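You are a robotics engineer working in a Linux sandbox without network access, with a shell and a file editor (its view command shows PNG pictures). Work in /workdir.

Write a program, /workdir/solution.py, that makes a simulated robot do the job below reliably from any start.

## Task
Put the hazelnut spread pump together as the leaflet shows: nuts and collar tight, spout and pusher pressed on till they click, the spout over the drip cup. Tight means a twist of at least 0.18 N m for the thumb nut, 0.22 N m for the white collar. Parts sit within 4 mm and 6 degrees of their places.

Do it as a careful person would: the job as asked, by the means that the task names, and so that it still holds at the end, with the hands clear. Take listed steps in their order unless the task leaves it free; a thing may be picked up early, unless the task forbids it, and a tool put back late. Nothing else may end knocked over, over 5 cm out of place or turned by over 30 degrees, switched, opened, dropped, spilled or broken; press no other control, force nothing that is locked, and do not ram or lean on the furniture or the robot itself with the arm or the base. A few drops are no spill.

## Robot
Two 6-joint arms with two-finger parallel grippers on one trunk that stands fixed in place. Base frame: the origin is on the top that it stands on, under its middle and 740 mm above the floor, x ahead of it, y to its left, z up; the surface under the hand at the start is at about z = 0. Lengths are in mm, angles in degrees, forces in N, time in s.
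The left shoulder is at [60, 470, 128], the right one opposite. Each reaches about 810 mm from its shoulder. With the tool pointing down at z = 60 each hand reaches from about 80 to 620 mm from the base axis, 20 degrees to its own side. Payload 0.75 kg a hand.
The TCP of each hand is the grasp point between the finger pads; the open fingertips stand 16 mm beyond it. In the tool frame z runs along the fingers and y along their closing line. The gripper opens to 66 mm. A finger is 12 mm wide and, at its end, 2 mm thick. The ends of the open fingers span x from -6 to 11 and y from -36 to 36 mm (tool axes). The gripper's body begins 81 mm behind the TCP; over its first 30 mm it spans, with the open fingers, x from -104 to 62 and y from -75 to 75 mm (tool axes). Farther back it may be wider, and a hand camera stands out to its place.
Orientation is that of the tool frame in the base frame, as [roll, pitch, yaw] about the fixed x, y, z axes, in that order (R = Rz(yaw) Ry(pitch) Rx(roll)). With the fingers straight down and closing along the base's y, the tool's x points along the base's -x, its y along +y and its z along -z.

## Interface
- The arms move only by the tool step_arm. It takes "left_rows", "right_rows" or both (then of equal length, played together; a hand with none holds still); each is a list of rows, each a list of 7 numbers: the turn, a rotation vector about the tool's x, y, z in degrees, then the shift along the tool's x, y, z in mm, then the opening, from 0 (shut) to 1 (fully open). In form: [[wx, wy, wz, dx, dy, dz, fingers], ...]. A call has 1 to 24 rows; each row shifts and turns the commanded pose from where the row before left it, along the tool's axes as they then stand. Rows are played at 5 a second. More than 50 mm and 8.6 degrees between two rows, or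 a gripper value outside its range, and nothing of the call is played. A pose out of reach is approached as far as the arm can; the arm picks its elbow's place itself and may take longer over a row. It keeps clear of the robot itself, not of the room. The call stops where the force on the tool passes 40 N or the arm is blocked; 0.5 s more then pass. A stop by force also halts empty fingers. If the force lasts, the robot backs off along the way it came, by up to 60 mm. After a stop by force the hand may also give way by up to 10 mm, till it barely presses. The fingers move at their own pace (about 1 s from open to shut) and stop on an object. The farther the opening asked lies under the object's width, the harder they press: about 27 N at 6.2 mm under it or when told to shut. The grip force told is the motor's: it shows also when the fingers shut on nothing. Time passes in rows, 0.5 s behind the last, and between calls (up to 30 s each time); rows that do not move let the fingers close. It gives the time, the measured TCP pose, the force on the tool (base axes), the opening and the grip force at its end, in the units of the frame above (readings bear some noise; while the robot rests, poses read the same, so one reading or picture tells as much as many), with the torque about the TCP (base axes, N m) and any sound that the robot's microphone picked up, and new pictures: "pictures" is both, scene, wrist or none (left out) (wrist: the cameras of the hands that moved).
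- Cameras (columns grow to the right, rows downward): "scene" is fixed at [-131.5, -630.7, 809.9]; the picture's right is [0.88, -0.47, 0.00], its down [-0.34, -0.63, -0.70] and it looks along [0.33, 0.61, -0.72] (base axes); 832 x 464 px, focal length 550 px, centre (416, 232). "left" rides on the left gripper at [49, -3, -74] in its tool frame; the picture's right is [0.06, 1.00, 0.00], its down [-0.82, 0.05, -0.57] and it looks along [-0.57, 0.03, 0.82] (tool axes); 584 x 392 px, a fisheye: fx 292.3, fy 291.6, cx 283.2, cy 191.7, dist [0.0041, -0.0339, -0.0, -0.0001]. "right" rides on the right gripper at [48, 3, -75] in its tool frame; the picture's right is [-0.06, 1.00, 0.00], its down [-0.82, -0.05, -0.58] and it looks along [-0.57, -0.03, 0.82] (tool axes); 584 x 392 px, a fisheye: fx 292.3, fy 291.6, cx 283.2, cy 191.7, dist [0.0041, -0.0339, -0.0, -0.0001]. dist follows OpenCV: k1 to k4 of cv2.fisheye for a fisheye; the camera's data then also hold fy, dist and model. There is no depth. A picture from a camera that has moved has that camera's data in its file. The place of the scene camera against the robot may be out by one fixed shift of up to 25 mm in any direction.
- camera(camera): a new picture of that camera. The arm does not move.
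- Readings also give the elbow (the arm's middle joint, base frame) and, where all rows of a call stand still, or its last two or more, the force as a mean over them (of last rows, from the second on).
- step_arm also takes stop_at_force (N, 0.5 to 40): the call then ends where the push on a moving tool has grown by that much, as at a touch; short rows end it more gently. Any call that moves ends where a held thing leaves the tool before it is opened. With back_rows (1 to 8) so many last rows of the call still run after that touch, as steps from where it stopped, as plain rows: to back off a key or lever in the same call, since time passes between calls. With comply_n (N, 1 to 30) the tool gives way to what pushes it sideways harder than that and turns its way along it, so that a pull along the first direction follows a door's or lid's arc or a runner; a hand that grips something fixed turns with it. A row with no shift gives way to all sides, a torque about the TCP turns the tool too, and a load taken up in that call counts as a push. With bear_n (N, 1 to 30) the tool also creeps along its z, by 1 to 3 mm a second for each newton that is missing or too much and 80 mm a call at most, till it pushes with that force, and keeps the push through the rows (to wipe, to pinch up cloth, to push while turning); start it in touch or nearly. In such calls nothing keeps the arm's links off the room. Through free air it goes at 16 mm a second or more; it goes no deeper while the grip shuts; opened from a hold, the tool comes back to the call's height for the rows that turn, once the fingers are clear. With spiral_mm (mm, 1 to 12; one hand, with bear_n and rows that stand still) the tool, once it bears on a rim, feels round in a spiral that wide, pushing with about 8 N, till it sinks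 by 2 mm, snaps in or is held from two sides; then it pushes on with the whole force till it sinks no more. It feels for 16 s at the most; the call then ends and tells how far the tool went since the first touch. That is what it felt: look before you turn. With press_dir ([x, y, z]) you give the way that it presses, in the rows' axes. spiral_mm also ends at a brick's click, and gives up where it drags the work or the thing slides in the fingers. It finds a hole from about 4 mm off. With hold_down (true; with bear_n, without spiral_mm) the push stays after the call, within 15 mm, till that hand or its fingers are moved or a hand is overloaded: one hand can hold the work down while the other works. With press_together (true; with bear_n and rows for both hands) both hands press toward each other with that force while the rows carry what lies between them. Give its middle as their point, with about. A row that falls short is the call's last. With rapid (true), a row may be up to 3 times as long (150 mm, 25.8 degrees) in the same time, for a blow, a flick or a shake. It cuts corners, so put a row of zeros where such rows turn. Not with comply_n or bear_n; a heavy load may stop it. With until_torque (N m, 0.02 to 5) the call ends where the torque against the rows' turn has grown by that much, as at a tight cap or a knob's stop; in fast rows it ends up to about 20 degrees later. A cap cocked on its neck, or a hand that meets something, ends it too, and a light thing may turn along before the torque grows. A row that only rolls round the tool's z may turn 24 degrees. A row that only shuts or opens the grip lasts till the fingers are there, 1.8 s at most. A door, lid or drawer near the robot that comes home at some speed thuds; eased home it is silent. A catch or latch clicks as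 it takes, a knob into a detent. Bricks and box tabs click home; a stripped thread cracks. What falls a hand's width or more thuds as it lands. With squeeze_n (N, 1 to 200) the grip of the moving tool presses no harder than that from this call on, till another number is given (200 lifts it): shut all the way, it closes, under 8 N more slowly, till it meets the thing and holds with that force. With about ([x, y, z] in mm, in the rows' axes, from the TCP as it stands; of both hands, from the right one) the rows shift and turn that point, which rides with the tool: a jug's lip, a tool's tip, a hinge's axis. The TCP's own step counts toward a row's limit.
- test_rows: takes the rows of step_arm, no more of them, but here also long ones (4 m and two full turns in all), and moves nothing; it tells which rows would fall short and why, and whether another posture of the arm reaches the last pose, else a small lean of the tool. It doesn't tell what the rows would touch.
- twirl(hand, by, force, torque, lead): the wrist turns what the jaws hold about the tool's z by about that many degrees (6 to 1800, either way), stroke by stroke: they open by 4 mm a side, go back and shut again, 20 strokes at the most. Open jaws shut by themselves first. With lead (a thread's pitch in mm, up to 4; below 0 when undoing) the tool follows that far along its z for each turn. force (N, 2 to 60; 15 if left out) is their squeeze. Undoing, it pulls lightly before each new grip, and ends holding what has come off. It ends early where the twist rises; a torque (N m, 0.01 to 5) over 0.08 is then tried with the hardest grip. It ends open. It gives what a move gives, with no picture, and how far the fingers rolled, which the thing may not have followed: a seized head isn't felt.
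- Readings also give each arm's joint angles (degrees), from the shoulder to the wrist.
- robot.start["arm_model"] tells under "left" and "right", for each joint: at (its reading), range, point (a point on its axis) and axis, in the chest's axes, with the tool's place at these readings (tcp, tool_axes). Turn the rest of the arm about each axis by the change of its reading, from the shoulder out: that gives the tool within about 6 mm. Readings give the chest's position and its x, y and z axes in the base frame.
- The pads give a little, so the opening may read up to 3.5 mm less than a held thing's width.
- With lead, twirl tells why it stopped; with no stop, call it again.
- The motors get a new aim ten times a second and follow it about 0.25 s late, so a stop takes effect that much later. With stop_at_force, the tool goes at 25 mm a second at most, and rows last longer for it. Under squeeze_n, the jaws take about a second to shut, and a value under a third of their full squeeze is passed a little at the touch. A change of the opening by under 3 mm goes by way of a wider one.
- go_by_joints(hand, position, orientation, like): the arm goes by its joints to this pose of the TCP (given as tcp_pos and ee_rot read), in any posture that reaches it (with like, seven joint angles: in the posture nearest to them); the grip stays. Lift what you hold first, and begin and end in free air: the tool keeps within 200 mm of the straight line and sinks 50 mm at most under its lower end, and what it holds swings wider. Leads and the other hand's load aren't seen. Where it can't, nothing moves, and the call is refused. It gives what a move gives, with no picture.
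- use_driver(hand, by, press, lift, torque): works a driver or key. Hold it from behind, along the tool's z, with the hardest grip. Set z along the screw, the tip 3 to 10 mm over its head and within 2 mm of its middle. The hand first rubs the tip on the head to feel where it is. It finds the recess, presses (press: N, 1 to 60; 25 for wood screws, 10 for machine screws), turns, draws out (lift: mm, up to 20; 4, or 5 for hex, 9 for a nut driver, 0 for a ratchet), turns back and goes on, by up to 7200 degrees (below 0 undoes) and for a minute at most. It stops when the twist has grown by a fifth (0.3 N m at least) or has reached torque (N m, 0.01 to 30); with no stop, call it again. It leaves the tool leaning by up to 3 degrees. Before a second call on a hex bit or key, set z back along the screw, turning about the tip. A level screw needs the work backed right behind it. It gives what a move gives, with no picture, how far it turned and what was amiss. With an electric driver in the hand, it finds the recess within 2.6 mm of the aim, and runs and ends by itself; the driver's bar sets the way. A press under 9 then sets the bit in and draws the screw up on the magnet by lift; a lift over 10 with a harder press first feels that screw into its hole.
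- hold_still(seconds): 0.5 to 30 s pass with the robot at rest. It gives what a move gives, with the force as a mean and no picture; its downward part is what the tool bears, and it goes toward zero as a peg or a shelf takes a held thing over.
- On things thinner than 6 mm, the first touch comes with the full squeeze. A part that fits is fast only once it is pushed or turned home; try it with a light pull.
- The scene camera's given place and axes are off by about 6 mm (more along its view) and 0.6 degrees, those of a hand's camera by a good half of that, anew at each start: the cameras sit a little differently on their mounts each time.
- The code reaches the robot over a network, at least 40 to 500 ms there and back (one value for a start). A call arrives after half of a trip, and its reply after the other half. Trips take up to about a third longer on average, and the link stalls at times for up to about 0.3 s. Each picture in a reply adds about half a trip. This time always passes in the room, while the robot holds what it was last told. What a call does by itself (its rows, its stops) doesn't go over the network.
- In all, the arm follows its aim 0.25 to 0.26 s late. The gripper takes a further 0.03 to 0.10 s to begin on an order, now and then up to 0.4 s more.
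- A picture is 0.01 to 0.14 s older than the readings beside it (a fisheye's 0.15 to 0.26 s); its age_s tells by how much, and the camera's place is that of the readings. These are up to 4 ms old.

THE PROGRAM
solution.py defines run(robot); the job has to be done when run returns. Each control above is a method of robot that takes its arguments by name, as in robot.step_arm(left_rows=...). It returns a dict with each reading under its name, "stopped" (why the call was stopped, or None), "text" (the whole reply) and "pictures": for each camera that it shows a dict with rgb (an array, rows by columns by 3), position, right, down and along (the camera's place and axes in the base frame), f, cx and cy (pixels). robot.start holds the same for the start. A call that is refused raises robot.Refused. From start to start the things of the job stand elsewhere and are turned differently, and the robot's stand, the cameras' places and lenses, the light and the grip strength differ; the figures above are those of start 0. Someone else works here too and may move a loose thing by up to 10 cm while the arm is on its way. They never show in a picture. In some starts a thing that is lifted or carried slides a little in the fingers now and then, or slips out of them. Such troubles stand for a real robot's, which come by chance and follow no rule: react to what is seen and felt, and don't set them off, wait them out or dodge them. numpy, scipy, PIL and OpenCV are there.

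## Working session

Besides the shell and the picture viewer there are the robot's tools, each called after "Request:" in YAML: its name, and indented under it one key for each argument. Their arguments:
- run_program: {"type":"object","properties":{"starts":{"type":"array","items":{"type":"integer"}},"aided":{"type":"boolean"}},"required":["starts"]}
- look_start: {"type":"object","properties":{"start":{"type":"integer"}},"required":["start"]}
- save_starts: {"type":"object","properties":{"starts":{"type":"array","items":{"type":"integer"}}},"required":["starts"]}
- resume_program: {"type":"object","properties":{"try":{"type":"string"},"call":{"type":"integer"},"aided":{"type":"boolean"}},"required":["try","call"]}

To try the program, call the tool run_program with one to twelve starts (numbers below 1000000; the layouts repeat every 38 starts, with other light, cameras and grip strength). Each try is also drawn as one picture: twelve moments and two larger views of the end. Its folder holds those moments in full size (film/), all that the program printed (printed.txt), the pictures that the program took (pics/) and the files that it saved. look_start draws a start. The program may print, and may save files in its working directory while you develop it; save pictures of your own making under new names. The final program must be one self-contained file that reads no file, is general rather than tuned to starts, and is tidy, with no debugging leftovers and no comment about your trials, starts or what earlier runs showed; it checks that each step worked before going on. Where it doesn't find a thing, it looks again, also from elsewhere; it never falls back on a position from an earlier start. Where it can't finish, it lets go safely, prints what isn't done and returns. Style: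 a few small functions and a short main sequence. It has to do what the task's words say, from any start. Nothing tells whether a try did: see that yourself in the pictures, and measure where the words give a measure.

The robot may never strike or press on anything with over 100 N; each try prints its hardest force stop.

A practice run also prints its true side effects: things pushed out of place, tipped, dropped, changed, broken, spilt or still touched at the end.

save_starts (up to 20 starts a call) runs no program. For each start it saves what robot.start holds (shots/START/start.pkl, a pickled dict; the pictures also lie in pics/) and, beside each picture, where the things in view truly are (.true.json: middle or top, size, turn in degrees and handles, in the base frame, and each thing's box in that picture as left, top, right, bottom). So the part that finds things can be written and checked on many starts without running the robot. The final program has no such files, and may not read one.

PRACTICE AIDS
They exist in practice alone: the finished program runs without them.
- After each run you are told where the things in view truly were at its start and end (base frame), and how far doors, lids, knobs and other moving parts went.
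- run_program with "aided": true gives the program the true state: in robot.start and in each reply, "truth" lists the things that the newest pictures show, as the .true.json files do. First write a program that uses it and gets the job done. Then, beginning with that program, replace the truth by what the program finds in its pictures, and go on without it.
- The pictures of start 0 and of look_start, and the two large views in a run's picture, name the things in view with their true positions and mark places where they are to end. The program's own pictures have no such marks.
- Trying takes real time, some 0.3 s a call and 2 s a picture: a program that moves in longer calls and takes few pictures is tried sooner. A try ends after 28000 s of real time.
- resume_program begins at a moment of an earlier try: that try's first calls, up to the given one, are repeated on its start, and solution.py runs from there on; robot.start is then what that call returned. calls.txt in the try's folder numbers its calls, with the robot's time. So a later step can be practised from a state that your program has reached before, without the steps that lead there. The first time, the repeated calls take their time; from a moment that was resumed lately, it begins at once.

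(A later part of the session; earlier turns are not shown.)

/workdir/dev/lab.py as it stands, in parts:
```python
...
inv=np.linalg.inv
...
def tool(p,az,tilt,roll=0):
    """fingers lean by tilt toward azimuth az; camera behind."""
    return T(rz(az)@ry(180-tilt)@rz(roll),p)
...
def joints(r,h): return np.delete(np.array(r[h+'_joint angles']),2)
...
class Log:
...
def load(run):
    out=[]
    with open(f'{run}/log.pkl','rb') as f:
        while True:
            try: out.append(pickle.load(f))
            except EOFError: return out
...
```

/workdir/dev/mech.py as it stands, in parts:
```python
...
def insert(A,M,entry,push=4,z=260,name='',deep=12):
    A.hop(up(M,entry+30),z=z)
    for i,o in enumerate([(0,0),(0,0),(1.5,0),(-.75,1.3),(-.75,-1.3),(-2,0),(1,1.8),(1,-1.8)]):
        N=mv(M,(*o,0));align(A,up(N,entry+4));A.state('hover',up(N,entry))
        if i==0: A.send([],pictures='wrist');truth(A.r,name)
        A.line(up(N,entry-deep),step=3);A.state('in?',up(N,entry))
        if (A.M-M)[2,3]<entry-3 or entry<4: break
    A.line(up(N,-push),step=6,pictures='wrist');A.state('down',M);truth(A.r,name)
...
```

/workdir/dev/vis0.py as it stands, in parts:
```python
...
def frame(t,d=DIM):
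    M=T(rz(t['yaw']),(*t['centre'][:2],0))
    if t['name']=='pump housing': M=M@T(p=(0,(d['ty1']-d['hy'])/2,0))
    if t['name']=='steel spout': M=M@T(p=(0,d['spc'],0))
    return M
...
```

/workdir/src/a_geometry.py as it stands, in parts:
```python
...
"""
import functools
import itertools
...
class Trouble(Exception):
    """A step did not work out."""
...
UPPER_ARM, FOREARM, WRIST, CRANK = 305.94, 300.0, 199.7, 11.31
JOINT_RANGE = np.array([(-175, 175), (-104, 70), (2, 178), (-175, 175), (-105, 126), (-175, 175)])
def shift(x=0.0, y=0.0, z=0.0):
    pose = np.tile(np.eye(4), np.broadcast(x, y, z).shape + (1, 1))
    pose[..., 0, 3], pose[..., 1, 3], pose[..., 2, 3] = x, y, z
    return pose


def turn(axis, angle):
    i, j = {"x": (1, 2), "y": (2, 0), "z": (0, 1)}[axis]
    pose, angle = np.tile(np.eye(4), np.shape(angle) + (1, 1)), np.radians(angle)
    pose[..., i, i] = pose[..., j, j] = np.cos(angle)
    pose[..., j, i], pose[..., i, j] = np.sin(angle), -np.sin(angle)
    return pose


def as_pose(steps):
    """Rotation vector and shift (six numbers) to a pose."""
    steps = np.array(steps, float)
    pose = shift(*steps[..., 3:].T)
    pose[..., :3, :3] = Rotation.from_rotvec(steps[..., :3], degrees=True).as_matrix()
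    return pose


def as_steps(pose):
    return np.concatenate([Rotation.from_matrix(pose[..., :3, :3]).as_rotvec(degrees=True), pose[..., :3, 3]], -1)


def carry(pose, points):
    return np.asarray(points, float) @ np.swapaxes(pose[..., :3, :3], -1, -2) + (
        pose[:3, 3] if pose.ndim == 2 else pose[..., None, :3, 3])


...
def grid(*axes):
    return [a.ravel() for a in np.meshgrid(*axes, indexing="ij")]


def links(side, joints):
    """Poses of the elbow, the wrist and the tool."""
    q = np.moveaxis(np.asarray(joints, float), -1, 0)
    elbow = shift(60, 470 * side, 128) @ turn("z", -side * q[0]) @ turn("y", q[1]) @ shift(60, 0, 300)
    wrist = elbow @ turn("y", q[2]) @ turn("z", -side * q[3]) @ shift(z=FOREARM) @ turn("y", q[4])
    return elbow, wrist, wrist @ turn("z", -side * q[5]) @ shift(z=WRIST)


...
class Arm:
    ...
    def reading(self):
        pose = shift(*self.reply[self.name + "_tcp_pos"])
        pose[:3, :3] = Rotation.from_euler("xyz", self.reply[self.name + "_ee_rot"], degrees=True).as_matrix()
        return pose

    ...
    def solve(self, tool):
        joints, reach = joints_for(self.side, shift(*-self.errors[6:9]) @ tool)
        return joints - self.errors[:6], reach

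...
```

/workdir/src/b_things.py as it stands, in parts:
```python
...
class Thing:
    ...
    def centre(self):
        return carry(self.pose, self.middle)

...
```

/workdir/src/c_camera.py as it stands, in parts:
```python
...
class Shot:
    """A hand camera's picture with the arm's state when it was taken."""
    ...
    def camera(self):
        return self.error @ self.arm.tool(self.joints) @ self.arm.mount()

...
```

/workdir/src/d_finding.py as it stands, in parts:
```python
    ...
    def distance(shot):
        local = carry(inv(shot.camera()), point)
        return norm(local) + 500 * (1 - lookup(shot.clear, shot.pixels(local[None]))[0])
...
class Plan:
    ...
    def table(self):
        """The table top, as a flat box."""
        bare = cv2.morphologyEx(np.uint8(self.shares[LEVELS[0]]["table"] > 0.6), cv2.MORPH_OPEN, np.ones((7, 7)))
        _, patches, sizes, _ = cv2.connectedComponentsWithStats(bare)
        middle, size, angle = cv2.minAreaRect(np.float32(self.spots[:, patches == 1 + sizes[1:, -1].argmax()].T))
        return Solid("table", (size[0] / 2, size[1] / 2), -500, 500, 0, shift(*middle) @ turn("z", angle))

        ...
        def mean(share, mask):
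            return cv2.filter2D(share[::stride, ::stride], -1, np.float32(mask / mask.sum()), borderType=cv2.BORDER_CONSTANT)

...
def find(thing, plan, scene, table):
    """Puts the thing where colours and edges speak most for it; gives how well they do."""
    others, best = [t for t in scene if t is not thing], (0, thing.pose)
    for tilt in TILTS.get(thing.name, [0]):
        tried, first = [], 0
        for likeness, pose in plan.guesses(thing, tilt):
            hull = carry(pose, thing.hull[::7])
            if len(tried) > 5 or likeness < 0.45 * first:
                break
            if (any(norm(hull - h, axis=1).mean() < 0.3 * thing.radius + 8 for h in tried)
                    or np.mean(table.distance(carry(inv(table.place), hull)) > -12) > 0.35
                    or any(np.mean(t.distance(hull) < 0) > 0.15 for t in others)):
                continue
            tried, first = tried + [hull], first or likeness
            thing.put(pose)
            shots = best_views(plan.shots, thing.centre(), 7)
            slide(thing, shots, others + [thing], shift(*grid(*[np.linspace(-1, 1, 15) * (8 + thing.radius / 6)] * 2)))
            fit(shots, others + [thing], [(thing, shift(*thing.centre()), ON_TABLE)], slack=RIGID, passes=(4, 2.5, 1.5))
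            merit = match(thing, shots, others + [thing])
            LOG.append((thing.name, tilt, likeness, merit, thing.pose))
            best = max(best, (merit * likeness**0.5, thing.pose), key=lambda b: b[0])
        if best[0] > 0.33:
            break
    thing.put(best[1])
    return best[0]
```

View /tmp/a.png

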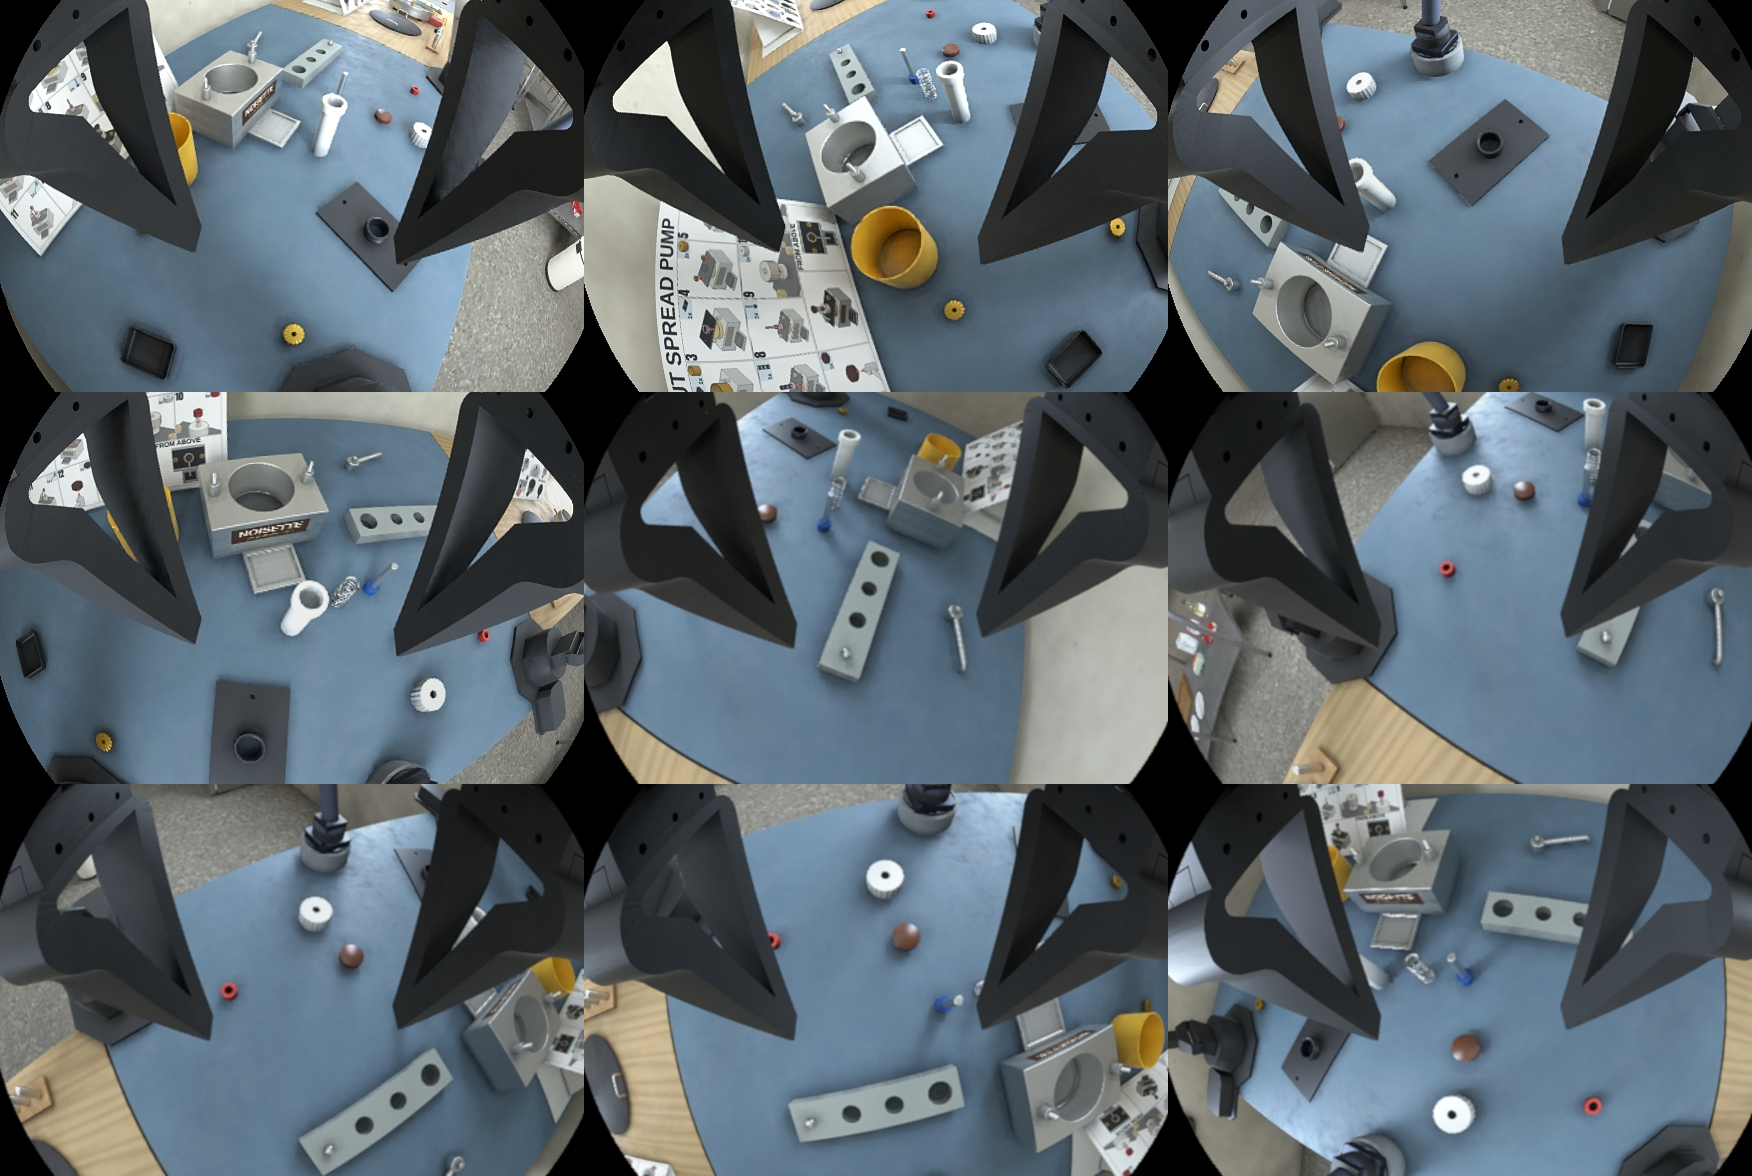

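```bash
cd /workdir; python3 - <<'E'
s=open('src/d_finding.py').read()
s=s.replace('''            if len(tried) > 5''','''            core = hull.mean(0) + (hull - hull.mean(0)) * np.resize([1, 0.1, 0.4, 0.7], len(hull))[:, None]
            if len(tried) > 5''')
s=s.replace("np.mean(t.distance(hull) < 0) > 0.15","np.mean(t.distance(core) < 1) > 0.12")
open('src/d_finding.py','w').write(s)
E
cat > src/e_hand.py <<'E'
# ---------------------------------------------------------------- moving a hand

def raised(pose, height):
    return shift(z=height) @ pose


def blend(start, end, count):
    """Poses on the straight way from one pose to another."""
    share = np.arange(1, count + 1)[:, None] / count
    poses = start @ as_pose(share * as_steps(inv(start) @ end) * (1, 1, 1, 0, 0, 0))
    poses[:, :3, 3] += share * (end[:3, 3] - start[:3, 3])
    return poses


def rows_needed(start, end, pace):
    steps = as_steps(inv(start) @ end)
    return int(max(norm(steps[:3]) / 8, norm(steps[3:]) / pace) + 1)


class Hand(Arm):
    """An arm that moves, and makes up for the give of its joints."""

    def __init__(self, robot, name):
        super().__init__(name, robot.start)
        self.robot, self.opening = robot, self.gap()
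        self.aim, self.goal, self.bias = self.reading(), self.joints(), np.zeros(6)

    @property
    def pose(self):
        return self.tool()

    def play(self, path, still=2, **options):
        """Takes the joints along a path; tells whether it was played to its end."""
        rows = []
        for self.goal in path:
            aim = links(self.side, self.goal + self.bias)[2]
            for pose in blend(self.aim, aim, rows_needed(self.aim, aim, 49)):
                rows.append([*as_steps(inv(self.aim) @ pose).tolist(), self.opening / 66])
                self.aim = pose
        rows += [[0, 0, 0, 0, 0, 0, self.opening / 66]] * still
        for first in range(0, len(rows), 24):
            self.reply = self.robot.step_arm(**{self.name + "_rows": rows[first:first + 24]}, **options)
            if self.reply["stopped"]:
                self.resume()
                return False
        return True

    def resume(self):
        """Takes up from where the robot itself has left the arm."""
        self.goal = self.joints()
        self.aim = links(self.side, self.goal + self.bias)[2]

    def move(self, pose, pace=30, **options):
        start = self.tool(self.goal)
        return self.play(self.solve(blend(start, pose, rows_needed(start, pose, pace)))[0], **options)

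    def swing(self, joints, **options):
        rough = self.tool(np.linspace(self.goal, joints, 9))
        count = int(np.sum([rows_needed(a, b, 4) for a, b in zip(rough, rough[1:])]) / 10) + 1
        return self.play(np.linspace(self.goal, joints, max(count, int(abs(joints - self.goal).max() / 7)) + 1)[1:], **options)

    def look(self):
        return Shot(self, self.robot.camera(camera=self.name)["pictures"][self.name])
E
cat > dev/harness.py <<'E'
"""Runs the src modules with logging (development only)."""
import sys,glob,pickle,time,os,traceback
sys.path.insert(0,'/workdir/dev')
for f in sorted(glob.glob('/workdir/src/*.py')): exec(compile(open(f).read(),f,'exec'))
from lab import Log,load
np.set_printoptions(precision=1,suppress=True,linewidth=200)
LOG=[]
E
cat > solution.py <<'E'
exec(open('/workdir/dev/harness.py').read())
def run(robot):
    robot=Log(robot);np.set_printoptions(precision=2)
    for name in SIDES:
        h=Hand(robot,name);h.swing(np.array([h.goal[0],-25,95,5,120,-45.]));h.swing(np.array([15,-25,95,5,120,-45.]))
    for name in SIDES:
        h=Hand(robot,name);h.reply=robot.hold_still(seconds=.5);h.goal=h.joints();h.aim=h.reading()
        def P(r,z,t,daz=0):
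            az=-50*h.side;return shift(60+r*np.cos(np.radians(az)),470*h.side+r*np.sin(np.radians(az)),z)@turn('z',az+daz)@turn('y',180-t)
        for r,t,daz in ((330,0,0),(450,0,60),(560,30,0)):
            M=P(r,230,t,daz);h.swing(h.solve(M)[0]);print(name,r,'swing',h.joints()-h.goal)
            h.reply=robot.go_by_joints(hand=name,position=M[:3,3].tolist(),orientation=Rotation.from_matrix(M[:3,:3]).as_euler('xyz',degrees=True).tolist());h.aim=M
            print(' gbj',h.joints()-h.goal,h.reply['time'],h.reply['stopped']);h.play([]);print(' still',h.joints()-h.goal,h.reply['time'],'dq/dz',(h.solve(raised(M,10))[0]-h.goal))
            for z in (-20,-30,-35,-40,-45,-50,-45,-40,-35,-30,-20,-10,0):
                h.move(raised(M,z),pace=5);d=inv(turn('z',-50*h.side))[:3,:3]@(h.pose[:3,3]-raised(M,z)[:3,3]);print('   ',z,h.joints()-h.goal,d.round(1),h.reply[name+'_ft_force'])
        h.swing(np.array([15,-25,95,5,120,-45.]))
E
```

```text
(no output)
```

Request:
run_program:
  starts: [0,3]
  aided: true

```text
start 0: the program ran to its end; ended at 156 s after 104 calls; force stops 0; side effects: none; picture: runs/016_start0/film.png
truly, at the start (base frame, mm): pump housing middle [352.0, 30.0, 64.0], turned -84.0 degrees; yellow liner middle [389.0, 216.0, 47.0], turned 101.0 degrees; pump cover middle [110.0, 141.0, 12.0], turned 17.0 degrees; white barrel middle [154.0, 4.0, 61.0], turned -124.0 degrees; valve ball middle [326.0, -314.0, 35.0], turned -96.0 degrees; return spring middle [254.0, -417.0, 35.0], turned 163.0 degrees; blue piston middle [153.0, -173.0, 46.0], turned 83.0 degrees; red portion ring middle [-21.0, -202.0, 8.0], turned -115.0 degrees; drip cup middle [341.0, 355.0, 9.0], turned 121.0 degrees; thumb nut middle [211.0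, 311.0, 8.0], turned -92.0 degrees; thumb nut middle [125.0, 263.0, 8.0], turned -43.0 degrees; white collar middle [159.0, -344.0, 14.0], turned 118.0 degrees; steel spout middle [531.0, -95.0, 18.0], turned 166.0 degrees; brown pusher middle [165.0, -243.0, 11.0], turned -156.0 degrees; draining block middle [336.0, -221.0, 14.0], turned -96.0 degrees; pump leaflet middle [589.0, 315.0, 133.0], turned -90.0 degrees
truly, at the end (base frame, mm): pump housing middle [352.0, 30.0, 64.0], turned -84.0 degrees; yellow liner middle [389.0, 216.0, 47.0], turned 101.0 degrees; pump cover middle [110.0, 141.0, 12.0], turned 17.0 degrees; white barrel middle [154.0, 4.0, 61.0], turned -124.0 degrees; valve ball middle [326.0, -314.0, 35.0], turned -96.0 degrees; return spring middle [254.0, -417.0, 35.0], turned 163.0 degrees; blue piston middle [153.0, -173.0, 46.0], turned 83.0 degrees; red portion ring middle [-21.0, -202.0, 8.0], turned -115.0 degrees; drip cup middle [341.0, 355.0, 9.0], turned 121.0 degrees; thumb nut middle [211.0, 311.0, 8.0], turned -92.0 degrees; thumb nut middle [125.0, 263.0, 8.0], turned -43.0 degrees; white collar middle [159.0, -344.0, 14.0], turned 118.0 degrees; steel spout middle [531.0, -95.0, 18.0], turned 166.0 degrees; brown pusher middle [165.0, -243.0, 11.0], turned -156.0 degrees; draining block middle [336.0, -221.0, 14.0], turned -96.0 degrees; pump leaflet middle [589.0, 315.0, 133.0], turned -90.0 degrees
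.91  0.01 -0.19  0.2 ]
 gbj [-0.19  0.21  0.82  0.01 -0.23  0.21] 109.7 None
 still [-0.2   0.27  0.7   0.01 -0.17  0.21] 110.6 dq/dz [ 0.    0.33 -2.43  0.    2.1   0.  ]
    -20 [-0.12  0.76 -0.11  0.02  0.38  0.18] [ 0.1 -0.9 -5.4] [3.2, 3.1, 4.3]
    -30 [-0.13  0.84 -0.01 -0.02  0.34  0.17] [-0.1 -1.1 -6.5] [4.3, 3.8, 3.9]
    -35 [-0.11  0.92 -0.35  0.02  0.46  0.19] [ 0.7 -0.8 -5.4] [2.4, 3.9, 3.9]
    -40 [-0.14  0.9  -0.04  0.07  0.26  0.16] [ 0.2 -0.8 -6.8] [3.0, 4.1, 3.1]
    -45 [-0.07  0.86  0.11  0.03  0.29  0.14] [-0.6 -0.4 -7.3] [3.3, 3.4, 3.1]
    -50 [-0.02  0.83 -0.13 -0.03  0.25  0.18] [ 0.3 -0.3 -5.8] [1.6, 3.4, 4.6]
    -45 [-0.09  0.88  0.75  0.08 -0.29  0.12] [ -1.   -0.4 -10.8] [-4.2, -5.5, -3.1]
    -40 [-0.04  0.89  1.1   0.01 -0.38  0.16] [ -1.9  -0.3 -12.7] [-4.0, -5.5, -4.6]
    -35 [-0.06  0.94  0.76  0.05 -0.22  0.15] [ -0.9  -0.3 -11.3] [-5.7, -6.6, -4.2]
    -30 [-0.06  0.87  0.74  0.05 -0.14  0.15] [ -1.1  -0.3 -10.7] [-6.0, -5.9, -5.1]
    -20 [-0.02  0.83  0.65 -0.   -0.09  0.19] [-0.7 -0.1 -9.9] [-6.5, -5.7, -4.6]
    -10 [-0.07  0.74  0.58  0.03 -0.07  0.14] [-0.4 -0.4 -8.8] [-6.1, -8.2, -5.8]
    0 [-0.05  0.45  1.13 -0.02 -0.42  0.15] [-1.1 -0.4 -9.4] [-7.0, -8.2, -6.1]
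right 560 swing [-0.01  0.1   0.68 -0.05 -0.18 -0.07]
 gbj [-0.04  0.24  0.67 -0.04 -0.11 -0.1 ] 133.4 None
 still [-0.05  0.26  0.64 -0.03 -0.1  -0.11] 134.4 dq/dz [ 0.    0.15 -2.15 -0.    2.   -0.  ]
    -20 [-0.01  0.38  0.22 -0.11  0.29  0.05] [-1.1 -0.4 -5.8] [1.4, 1.9, 4.1]
    -30 [-0.07  0.31  0.28  0.04  0.31 -0.08] [-1.5 -0.5 -5.5] [-0.8, -0.2, 1.2]
    -35 [-0.06  0.31 -0.1   0.03  0.49 -0.07] [-0.8 -0.4 -3.2] [0.8, 0.8, 4.1]
    -40 [-0.06  0.36  0.1   0.04  0.24 -0.08] [-0.7 -0.5 -4.6] [0.5, 0.1, 3.9]
    -45 [-0.07  0.39 -0.21  0.04  0.51 -0.08] [-0.4 -0.5 -3.3] [-0.5, 1.6, 4.4]
    -50 [-0.09  0.35 -0.17  0.06  0.53 -0.11] [-0.7 -0.7 -3.1] [0.1, 0.4, 3.9]
    -45 [-0.09  0.55  0.45  0.05  0.2  -0.11] [-1.7 -0.7 -8.8] [-7.3, -9.0, -3.1]
    -40 [-0.06  0.66  0.58  0.03  0.05 -0.07] [ -1.6  -0.4 -10.6] [-7.1, -8.5, -3.8]
    -35 [-0.06  0.73  1.04  0.03 -0.17 -0.07] [ -2.3  -0.5 -14. ] [-5.4, -7.2, -4.1]
    -30 [-0.04  0.78  1.22  0.02 -0.4  -0.05] [ -2.   -0.3 -15.4] [-6.5, -6.1, -3.7]
    -20 [-0.02  0.85  1.06  0.01 -0.31 -0.03] [ -1.4  -0.2 -15.1] [-6.3, -7.4, -4.2]
    -10 [-0.05  0.89  1.04  0.08 -0.13 -0.17] [ -1.5  -0.2 -15.7] [-4.9, -6.0, -5.0]
    0 [-0.05  0.83  1.2   0.08 -0.32 -0.16] [ -1.1  -0.2 -15.8] [-5.9, -8.1, -4.7]

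start 3: the program crashed; ended at 0 s after 1 calls; force stops 0; side effects: none; picture: runs/016_start3/film.png
truly, at the start (base frame, mm): pump housing middle [164.0, -59.0, 64.0], turned 179.0 degrees; yellow liner middle [352.0, 112.0, 47.0], turned -148.0 degrees; pump cover middle [104.0, 160.0, 12.0], turned -127.0 degrees; white barrel middle [324.0, -50.0, 61.0], turned -50.0 degrees; valve ball middle [345.0, -423.0, 35.0], turned -90.0 degrees; return spring middle [485.0, -359.0, 35.0], turned -136.0 degrees; blue piston middle [390.0, 4.0, 46.0], turned 91.0 degrees; red portion ring middle [189.0, -512.0, 8.0], turned -62.0 degrees; drip cup middle [191.0, 340.0, 9.0], turned 135.0 degrees; thumb nut middle [235.0, 241.0, 8.0], turned 81.0 degrees; thumb nut middle [300.0, 249.0, 8.0], turned -73.0 degrees; white collar middle [257.0, -237.0, 14.0], turned 129.0 degrees; steel spout middle [132.0, -254.0, 18.0], turned -91.0 degrees; brown pusher middle [176.0, -366.0, 11.0], turned 127.0 degrees; draining block middle [345.0, -330.0, 14.0], turned -90.0 degrees; pump leaflet middle [589.0, 215.0, 133.0], turned -90.0 degrees
truly, at the end (base frame, mm): pump housing middle [164.0, -59.0, 64.0], turned 179.0 degrees; yellow liner middle [352.0, 112.0, 47.0], turned -148.0 degrees; pump cover middle [104.0, 160.0, 12.0], turned -127.0 degrees; white barrel middle [324.0, -50.0, 61.0], turned -50.0 degrees; valve ball middle [345.0, -423.0, 35.0], turned -90.0 degrees; return spring middle [485.0, -359.0, 35.0], turned -136.0 degrees; blue piston middle [390.0, 4.0, 46.0], turned 91.0 degrees; red portion ring middle [189.0, -512.0, 8.0], turned -62.0 degrees; drip cup middle [191.0, 340.0, 9.0], turned 135.0 degrees; thumb nut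 middle [235.0, 241.0, 8.0], turned 81.0 degrees; thumb nut middle [300.0, 249.0, 8.0], turned -73.0 degrees; white collar middle [257.0, -237.0, 14.0], turned 129.0 degrees; steel spout middle [132.0, -254.0, 18.0], turned -91.0 degrees; brown pusher middle [176.0, -366.0, 11.0], turned 127.0 degrees; draining block middle [345.0, -330.0, 14.0], turned -90.0 degrees; pump leaflet middle [589.0, 215.0, 133.0], turned -90.0 degrees
Traceback (most recent call last):
  File "solution.py", line 5, in run
    h=Hand(robot,name);h.swing(np.array([h.goal[0],-25,95,5,120,-45.]));h.swing(np.array([15,-25,95,5,120,-45.]))
                       ~~~~~~~^^^^^^^^^^^^^^^^^^^^^^^^^^^^^^^^^^^^^^^^^
  File "/workdir/src/e_hand.py", line 60, in swing
    return self.play(np.linspace(self.goal, joints, max(count, int(abs(joints - self.goal).max() / 7)) + 1)[1:], **options)
           ~~~~~~~~~^^^^^^^^^^^^^^^^^^^^^^^^^^^^^^^^^^^^^^^^^^^^^^^^^^^^^^^^^^^^^^^^^^^^^^^^^^^^^^^^^^^^^^^^^^^^^^^^^^^^^^^
  File "/workdir/src/e_hand.py", line 42, in play
    self.reply = self.robot.step_arm(**{self.name + "_rows": rows[first:first + 24]}, **options)
                 ~~~~~~~~~~~~~~~~~~~^^^^^^^^^^^^^^^^^^^^^^^^^^^^^^^^^^^^^^^^^^^^^^^^^^^^^^^^^^^^
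  File "/workdir/dev/lab.py", line 50, in f
    r=getattr(s.robot,n)(**kw);pickle.dump((n,kw,r),s.f);s.f.flush();return r
Refused: 1.0030303030303032 is not a number from 0 to 1
```

```bash
cd /workdir; grep -v still runs/016_start0/printed.txt | awk 'NR<=75' | awk '!/    -(35|45|10) /' | cut -c1-100; cat runs/016_start0/calls.txt | sed -n 4,12p | cut -c1-160; python3 - <<'E'
import sys;sys.path.insert(0,'dev')
from lab import *
L=load('runs/016_start0');r=[x for x in L if x[0]=='go_by_joints'][0];print(r[2]['text'][:1500])
E
```

```text
left 330 swing [ 0.03 -1.4   1.3  -0.4  -0.5  -0.06]
 gbj [ 0.03 -0.09  1.   -0.3  -0.31 -0.07] 15.4 None
    -20 [ 0.02 -0.01 -0.07 -0.2   0.28 -0.06] [-0.7  0.6  0.4] [0.9, -1.7, 4.6]
    -30 [ 0.04  0.15 -0.14 -0.2   0.3  -0.04] [-0.3  0.5 -0.1] [-0.2, -0.4, 3.6]
    -40 [ 0.05  0.1  -0.06 -0.2   0.15 -0.02] [-0.2  0.4 -0.3] [1.3, -2.4, 4.4]
    -50 [ 0.02  0.14 -0.16 -0.2   0.22 -0.04] [0.1 0.6 0. ] [0.6, -0.6, 4.9]
    -40 [ 0.02  0.5   0.49 -0.2  -0.19 -0.05] [-0.9  0.6 -5.4] [-4.9, 5.9, -4.5]
    -30 [-0.03  0.73  0.83 -0.2  -0.17 -0.11] [-2.   0.9 -8.5] [-3.4, 3.0, -5.4]
    -20 [-0.04  0.87  0.75 -0.2  -0.32 -0.12] [-0.7  0.9 -8.9] [-3.0, 4.0, -6.2]
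    0 [-0.07  1.07  0.78 -0.11 -0.15 -0.17] [ -0.5   0.8 -10.2] [-2.2, 2.1, -5.4]
left 450 swing [ 0.13 -0.27  1.51 -0.14 -0.39  0.01]
 gbj [ 0.08  0.03  1.08 -0.09 -0.35 -0.03] 37.5 None
    -20 [ 0.08  0.54  0.03 -0.16 -0.09  0.07] [ 0.9 -0.1 -4.4] [3.0, -3.3, 4.0]
    -30 [ 0.02  0.58  0.09 -0.08 -0.13  0.02] [ 0.9  0.1 -5. ] [2.2, -3.7, 4.0]
    -40 [ 0.05  0.59 -0.14 -0.13  0.17  0.05] [ 0.5  0.  -3.9] [3.0, -4.0, 3.8]
    -50 [ 0.04  0.48 -0.02 -0.11 -0.07  0.04] [ 0.7  0.1 -3.7] [2.3, -2.4, 4.3]
    -40 [-0.    0.57  0.93 -0.07 -0.38 -0.01] [-1.5  0.3 -9.3] [-6.7, 6.9, -4.9]
    -30 [-0.03  0.72  0.55 -0.07 -0.15 -0.04] [-0.5  0.5 -8.5] [-6.8, 7.9, -6.1]
    -20 [-0.03  0.67  0.76 -0.12 -0.23  0.06] [-0.8  0.6 -9.2] [-6.7, 7.2, -5.4]
    0 [-0.05  0.34  0.96 -0.05 -0.4  -0.06] [-0.8  0.6 -7.6] [-7.5, 9.9, -6.1]
left 560 swing [-0.02  0.13  0.65 -0.05 -0.28  0.09]
 gbj [-0.02  0.22  0.75 -0.05 -0.37  0.09] 61.2 None
    -20 [-0.06  0.33  0.17  0.03  0.1  -0.07] [-0.4  0.5 -4.6] [2.4, -2.4, 4.6]
    -30 [-0.03  0.25  0.28  0.02 -0.02 -0.04] [-0.6  0.3 -4.3] [2.1, -2.4, 4.6]
    -40 [-0.06  0.38 -0.09  0.04  0.22 -0.08] [ 0.1  0.5 -3.4] [1.0, -1.3, 3.7]
    -50 [-0.07  0.65 -0.39  0.11  0.24 -0.21] [ 1.3  0.4 -4.1] [2.3, -2.2, 3.8]
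    -40 [-0.07  0.82  0.68  0.1  -0.3  -0.2 ] [ -0.7   0.4 -12.2] [-7.5, 8.0, -4.3]
    -30 [-0.04  1.07  0.66  0.02 -0.23 -0.05] [ -0.3   0.3 -14.6] [-6.8, 7.1, -4.1]
    -20 [-0.02  1.1   1.05  0.01 -0.46 -0.03] [ -0.6   0.2 -17.3] [-5.2, 6.0, -5.2]
    0 [ 0.01  1.14  1.24 -0.01 -0.48  0.01] [ -0.3  -0.1 -18.9] [-5.6, 5.3, -5.6]
right 330 swing [ 0.17 -1.05  1.24  0.   -0.59 -0.03]
 gbj [ 0.13  0.16  0.57 -0.   -0.03 -0.07] 87.6 None
    -20 [ 0.12  0.26 -0.09  0.    0.33  0.02] [-0.4  0.7 -1. ] [0.9, 1.4, 4.2]
    -30 [ 0.01  0.13 -0.1  -0.    0.47 -0.09] [-1.1  0.  -0.2] [1.4, 1.7, 4.7]
    -40 [ 0.01  0.19 -0.33 -0.    0.54 -0.09] [-0.3  0.   0.6] [1.1, -0.1, 3.9]
    -50 [ 0.06  0.21 -0.25 -0.    0.44 -0.04] [-0.3  0.3  0.1] [0.0, 0.0, 3.5]
    -40 [0.11 0.58 0.49 0.   0.02 0.01] [-1.6  0.7 -5.9] [-4.2, -5.1, -4.7]
    -30 [ 0.09  0.79  1.14 -0.   -0.33 -0.01] [ -2.7   0.5 -10.4] [-2.5, -1.7, -4.7]
    -20 [ 0.12  0.96  0.92  0.   -0.18  0.02] [ -1.7   0.7 -10.3] [-2.9, -2.3, -4.6]
    0 [0.11 1.08 0.61 0.   0.01 0.01] [-0.4  0.6 -9.4] [-3.0, -2.9, -5.5]
right 450 swing [-0.21  0.09  0.91  0.01 -0.19  0.2 ]
 gbj [-0.19  0.21  0.82  0.01 -0.23  0.21] 109.7 None
    -20 [-0.12  0.76 -0.11  0.02  0.38  0.18] [ 0.1 -0.9 -5.4] [3.2, 3.1, 4.3]
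    -30 [-0.13  0.84 -0.01 -0.02  0.34  0.17] [-0.1 -1.1 -6.5] [4.3, 3.8, 3.9]
    -40 [-0.14  0.9  -0.04  0.07  0.26  0.16] [ 0.2 -0.8 -6.8] [3.0, 4.1, 3.1]
    -50 [-0.02  0.83 -0.13 -0.03  0.25  0.18] [ 0.3 -0.3 -5.8] [1.6, 3.4, 4.6]
    -40 [-0.04  0.89  1.1   0.01 -0.38  0.16] [ -1.9  -0.3 -12.7] [-4.0, -5.5, -4.6]
    -30 [-0.06  0.87  0.74  0.05 -0.14  0.15] [ -1.1  -0.3 -10.7] [-6.0, -5.9, -5.1]
    -20 [-0.02  0.83  0.65 -0.   -0.09  0.19] [-0.7 -0.1 -9.9] [-6.5, -5.7, -4.6]
    0 [-0.05  0.45  1.13 -0.02 -0.42  0.15] [-1.1 -0.4 -9.4] [-7.0, -8.2, -6.1]
4 11.1 s step_arm
5 12.2 s hold_still
6 14.6 s step_arm
7 15.4 s go_by_joints
8 16.3 s step_arm
9 18.3 s step_arm
10 19.9 s step_arm
11 21.2 s step_arm
12 22.6 s step_arm
time: 15.4
left_tcp_pos: [271.1, 219.8, 225.3]
left_ee_rot: [179.7, -0.6, 129.9]
left_ft_force: [-6.1, 6.6, -5.3]
left_ft_torque: [-0.12, -0.18, -0.02]
left_finger_gap: 66.0
left_gripper_force: 0.0
left_joint angles: [50.1, -5.7, 0.0, 97.1, -0.3, 89.2, -0.1]
left_elbow: [78.7, 444.7, 429.9]
right_tcp_pos: [223.4, -412.5, 333.3]
right_ee_rot: [169.6, -2.9, -117.5]
right_ft_force: [-1.8, 0.4, -4.0]
right_ft_torque: [0.08, -0.16, 0.03]
right_finger_gap: 66.0
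right_gripper_force: 0.1
right_joint angles: [14.0, -25.4, 0.0, 94.9, 5.4, 120.1, -46.0]
right_elbow: [-11.4, -487.5, 424.9]
chest position: [-0.1, 0.1, 128.1]
chest axes: [[1.0, 0.0, 0.0], [0.0, 1.0, 0.0], [0.0, 0.0, 1.0]]
```

```bash
cd /workdir; cat > src/e_hand.py <<'E'
# ---------------------------------------------------------------- moving a hand

WIDEST, FARTHEST, OVER_ALL = 66, 592, 165
REST = np.array([15.0, -25, 95, 5, 120, -45])
GRIP_POINT = shift(1.5, 0, 8)
BODY_BALLS = np.array([(0, y, -98, 26) for y in (-60, -30, 0, 30, 60)] + [(x, 0, -106, 28) for x in (-40, -62, -84)]
                      + [(48, 0, -86, 24), (0, 0, -135, 48), (0, 0, -185, 48)])


def raised(pose, height):
    return shift(z=height) @ pose


def blend(start, end, count):
    """Poses on the straight way from one pose to another."""
    share = np.arange(1, count + 1)[:, None] / count
    poses = start @ as_pose(share * as_steps(inv(start) @ end) * (1, 1, 1, 0, 0, 0))
    poses[:, :3, 3] += share * (end[:3, 3] - start[:3, 3])
    return poses


def rows_needed(start, end, pace):
    steps = as_steps(inv(start) @ end)
    return max(norm(steps[:3]) / 8, norm(steps[3:]) / pace)


def finger_balls(gap):
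    """Balls (x, y, z and radius in the tool's frame) along the outer edges of the fingers."""
    back, across, side = grid([0, 9, 20, 33, 47, 60, 73], [0, 0.5, 1], [1, -1])
    x = (1 - across) * (-2.4 - 0.36 * back) + across * (7.5 + 0.28 * back)
    return np.c_[x, side * (gap / 2 + 1.3 + 0.43 * back), 15.7 - back, back / 9]


class Hand(Arm):
    """An arm that moves, and makes up for the give of its joints."""

    def __init__(self, robot, name):
        super().__init__(name, robot.start)
        self.robot, self.opening, self.bias, self.load = robot, WIDEST, np.zeros(6), None
        self.take_up()

    @property
    def pose(self):
        return self.tool()

    def take_up(self):
        """Goes on from where the robot itself has left the arm."""
        self.goal, self.aim_known = self.joints(), False
        self.aim = links(self.side, self.goal + self.bias)[2]

    def fix_aim(self):
        """Gives the arm its commanded pose outright, as rows only change it. To be done in free air."""
        if not self.aim_known:
            angles = Rotation.from_matrix(self.aim[:3, :3]).as_euler("xyz", degrees=True)
            self.reply = self.robot.go_by_joints(hand=self.name, position=self.aim[:3, 3].tolist(), orientation=angles.tolist(),
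                                                 like=self.reply[self.name + "_joint angles"])
            self.aim_known = True

    def play(self, path=(), still=2, **options):
        """Takes the joints along a path; tells whether it was played to its end."""
        rows = []
        for self.goal in path:
            aim = links(self.side, self.goal + self.bias)[2]
            for pose in blend(self.aim, aim, int(rows_needed(self.aim, aim, 48) / 1.03) + 1):
                rows.append([*as_steps(inv(self.aim) @ pose).tolist(), self.opening / WIDEST])
                self.aim = pose
        rows += [[0, 0, 0, 0, 0, 0, self.opening / WIDEST]] * still
        for first in range(0, len(rows), 24):
            self.reply = self.robot.step_arm(**{self.name + "_rows": rows[first:first + 24]}, **options)
            if self.reply["stopped"]:
                note("STOPPED", self.reply["stopped"])  # dev
                self.take_up()
                return False
        return True

    def straight(self, start, end, pace=30):
        return self.solve(blend(start, end, int(rows_needed(start, end, pace)) + 1))[0]

    def move(self, pose, pace=30, **options):
        return self.play(self.straight(self.tool(self.goal), pose, pace), **options)

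    def arc(self, start, end):
        """A path on which all joints turn evenly."""
        rough = self.tool(np.linspace(start, end, 9))
        count = max(sum(rows_needed(a, b, 40) for a, b in zip(rough, rough[1:])), abs(end - start).max() / 7)
        return np.linspace(start, end, int(count * 1.1) + 2)[1:]

    def rise(self, pose, height):
        """A path straight up from a pose, drawn in toward the shoulder where it would be out of reach."""
        poses = raised(pose, np.linspace(0, height, int(height / 30) + 2))
        wrist = poses[:, :3, 3] - WRIST * poses[:, :3, 2] - self.shoulder
        inward = np.minimum(np.sqrt((FARTHEST + 3) ** 2 - wrist[:, 2] ** 2) / norm(wrist[:, :2], axis=1) - 1, 0)
        poses[:, :2, 3] += wrist[:, :2] * inward[:, None]
        return np.clip(self.solve(poses)[0], *(JOINT_RANGE + (2, -2)).T)

    def grip(self, opening, **options):
        self.opening = min(opening, WIDEST)
        self.play(still=1, **options)

    def nudge(self, pose, drop, gain=0.7, **options):
        """Goes to a pose's place and turn, but only so much down, and makes up for the joints' sideways error."""
        meant = self.tool(self.goal)
        self.bias -= gain * (self.joints() - self.solve(raised(meant, self.pose[2, 3] - meant[2, 3]))[0])
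        self.bias = np.clip(self.bias, -3, 3)
        return self.move(raised(pose, meant[2, 3] - drop - pose[2, 3]), pace=4, **options)

    def settle(self, pose, tip, near=0.6):
        """Comes down to a pose in steps, till the tip (a point in the tool's frame) is there."""
        for count in range(14):
            miss = carry(self.pose, tip) - carry(pose, tip)
            if norm(miss[:2]) < near * (1 + count / 12) and -3 < miss[2] < 1.2:
                break
            if not self.nudge(pose, max(0.6 * miss[2], miss[2] - 7), 0.7 if count else 0):
                raise Trouble("the hand has met something")
        note("settled", count, miss)  # dev

    def look(self):
        return Shot(self, self.robot.camera(camera=self.name)["pictures"][self.name])
E
cat > src/f_planning.py <<'E'
# ---------------------------------------------------------------- planning

TURNS, LEANS = np.arange(0, 360, 15), np.array([0, 8, 16, 24, 32, 40, 48, 60, 75, 90, -8, -16, -24, -32, -40, -48])
Grip = collections.namedtuple("Grip", "height width wall squeeze", defaults=(0, 200))
GRIPS = {"drip cup": Grip(12.5, 2, (26.5, 34)), "liner": Grip(79, 2, 47.8), "cover": Grip(17, 43), "thumb nut": Grip(12.5, 27),
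         "barrel": Grip(118, 42), "ball": Grip(11, 16), "spring": Grip(60, 24), "piston": Grip(80, 12), "collar": Grip(18, 55),
         "portion ring": Grip(12.5, 24), "spout": Grip(16, 27), "pusher": Grip(12.5, 40)}


def grips_of(part):
    """The tool's poses in a part's frame, by turn about the part's axis and by lean, and what speaks against each."""
    height, _, wall, _ = GRIPS[part.name]
    turns, leans, sides = np.meshgrid(TURNS, LEANS, [1, -1] if wall else [0], indexing="ij")
    off = np.resize(wall, 2)[turns // 90 % 2] * sides
    poses = turn("z", turns) @ shift(0, off, height + np.minimum(abs(leans), 40) / 20) @ turn("y", 180 - leans) @ inv(GRIP_POINT)
    cost = (leans / np.where(leans > 0, 24, 12)) ** 2 + np.where((turns % 90 > 0) & (not np.isscalar(wall)), np.inf, 0)
    for solid in part.solids:
        held = abs(solid.distance(carry(inv(solid.place), poses[0, 0, 0, :3] @ GRIP_POINT[:, 3]))) < GRIPS[part.name].width / 2 + 3
        balls = BODY_BALLS if held else np.vstack([BODY_BALLS, finger_balls(GRIPS[part.name].width + 4)])
        cost[(solid.distance(carry(inv(solid.place) @ poses, balls[:, :3])) < balls[:, 3]).any(-1)] = np.inf
    return poses.reshape(len(TURNS), -1, 4, 4), cost.reshape(len(TURNS), -1)


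def clearance(hand, joints, gap, scene, table, load=()):
    """How near the arm comes to the scene at each of these joint angles, with points of a load in the tool's frame."""
    elbow, wrist, tool = shift(*hand.errors[6:9]) @ np.array(links(hand.side, joints + hand.errors[:6]))
    balls = np.vstack([finger_balls(gap), BODY_BALLS] + [(*point, 3) for point in load])
    forearm = np.linspace(elbow[:, :3, 3], wrist[:, :3, 3], 6, axis=1)
    points, radii = np.hstack([carry(tool, balls[:, :3]), forearm]), np.r_[balls[:, 3], [45] * 6]
    room = np.minimum(points[..., 2], np.where(points[..., 0] > 100, 60 - table.distance(carry(inv(table.place), points)), 99))
    for thing in scene:
        near = norm(points - thing.centre(), axis=-1) < thing.radius + 90
        room[near] = np.minimum(room[near], thing.distance(points[near]))
    return (room - radii).min(1)


def strain(hand, tools, lift, gap, scene, table):
    """What speaks against each of these tool poses, to be reached from so much above; infinite where one won't do."""
    cost = np.where(abs(tools[:, 2, 1]) < 0.15, 0.0, np.inf)
    for height in (0, lift / 2, lift):
        joints, reach = hand.solve(raised(tools, height))
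        within = ((joints > JOINT_RANGE[:, 0] + 4) & (joints < JOINT_RANGE[:, 1] - 4)).all(1)
        cost[~(within & (reach < FARTHEST) & (joints[:, 4] > 15) & (joints[:, 0] > -25) & (joints[:, 0] < 125))] = np.inf
        left = np.isfinite(cost)
        if left.any():
            room = clearance(hand, joints[left], gap, scene, table)
            roomy = clearance(hand, joints[left], gap, [t for t in scene if t.base is None and t.name != "housing"], table) if 0 else room
            cost[left] += np.where(room < 0.5, np.inf, 2 / (1 + room)) + (np.maximum(reach[left] - 555, 0) / 45) ** 2 + (
                (joints[left, 3] / 90) ** 2 + (joints[left, 5] / 200) ** 2)
    return cost
E
python3 - <<'E'
s=open('/workdir/src/a_geometry.py').read()
s=s.replace('import functools','import collections\nimport functools')
open('/workdir/src/a_geometry.py','w').write(s)
E
```

```text
(no output)
```

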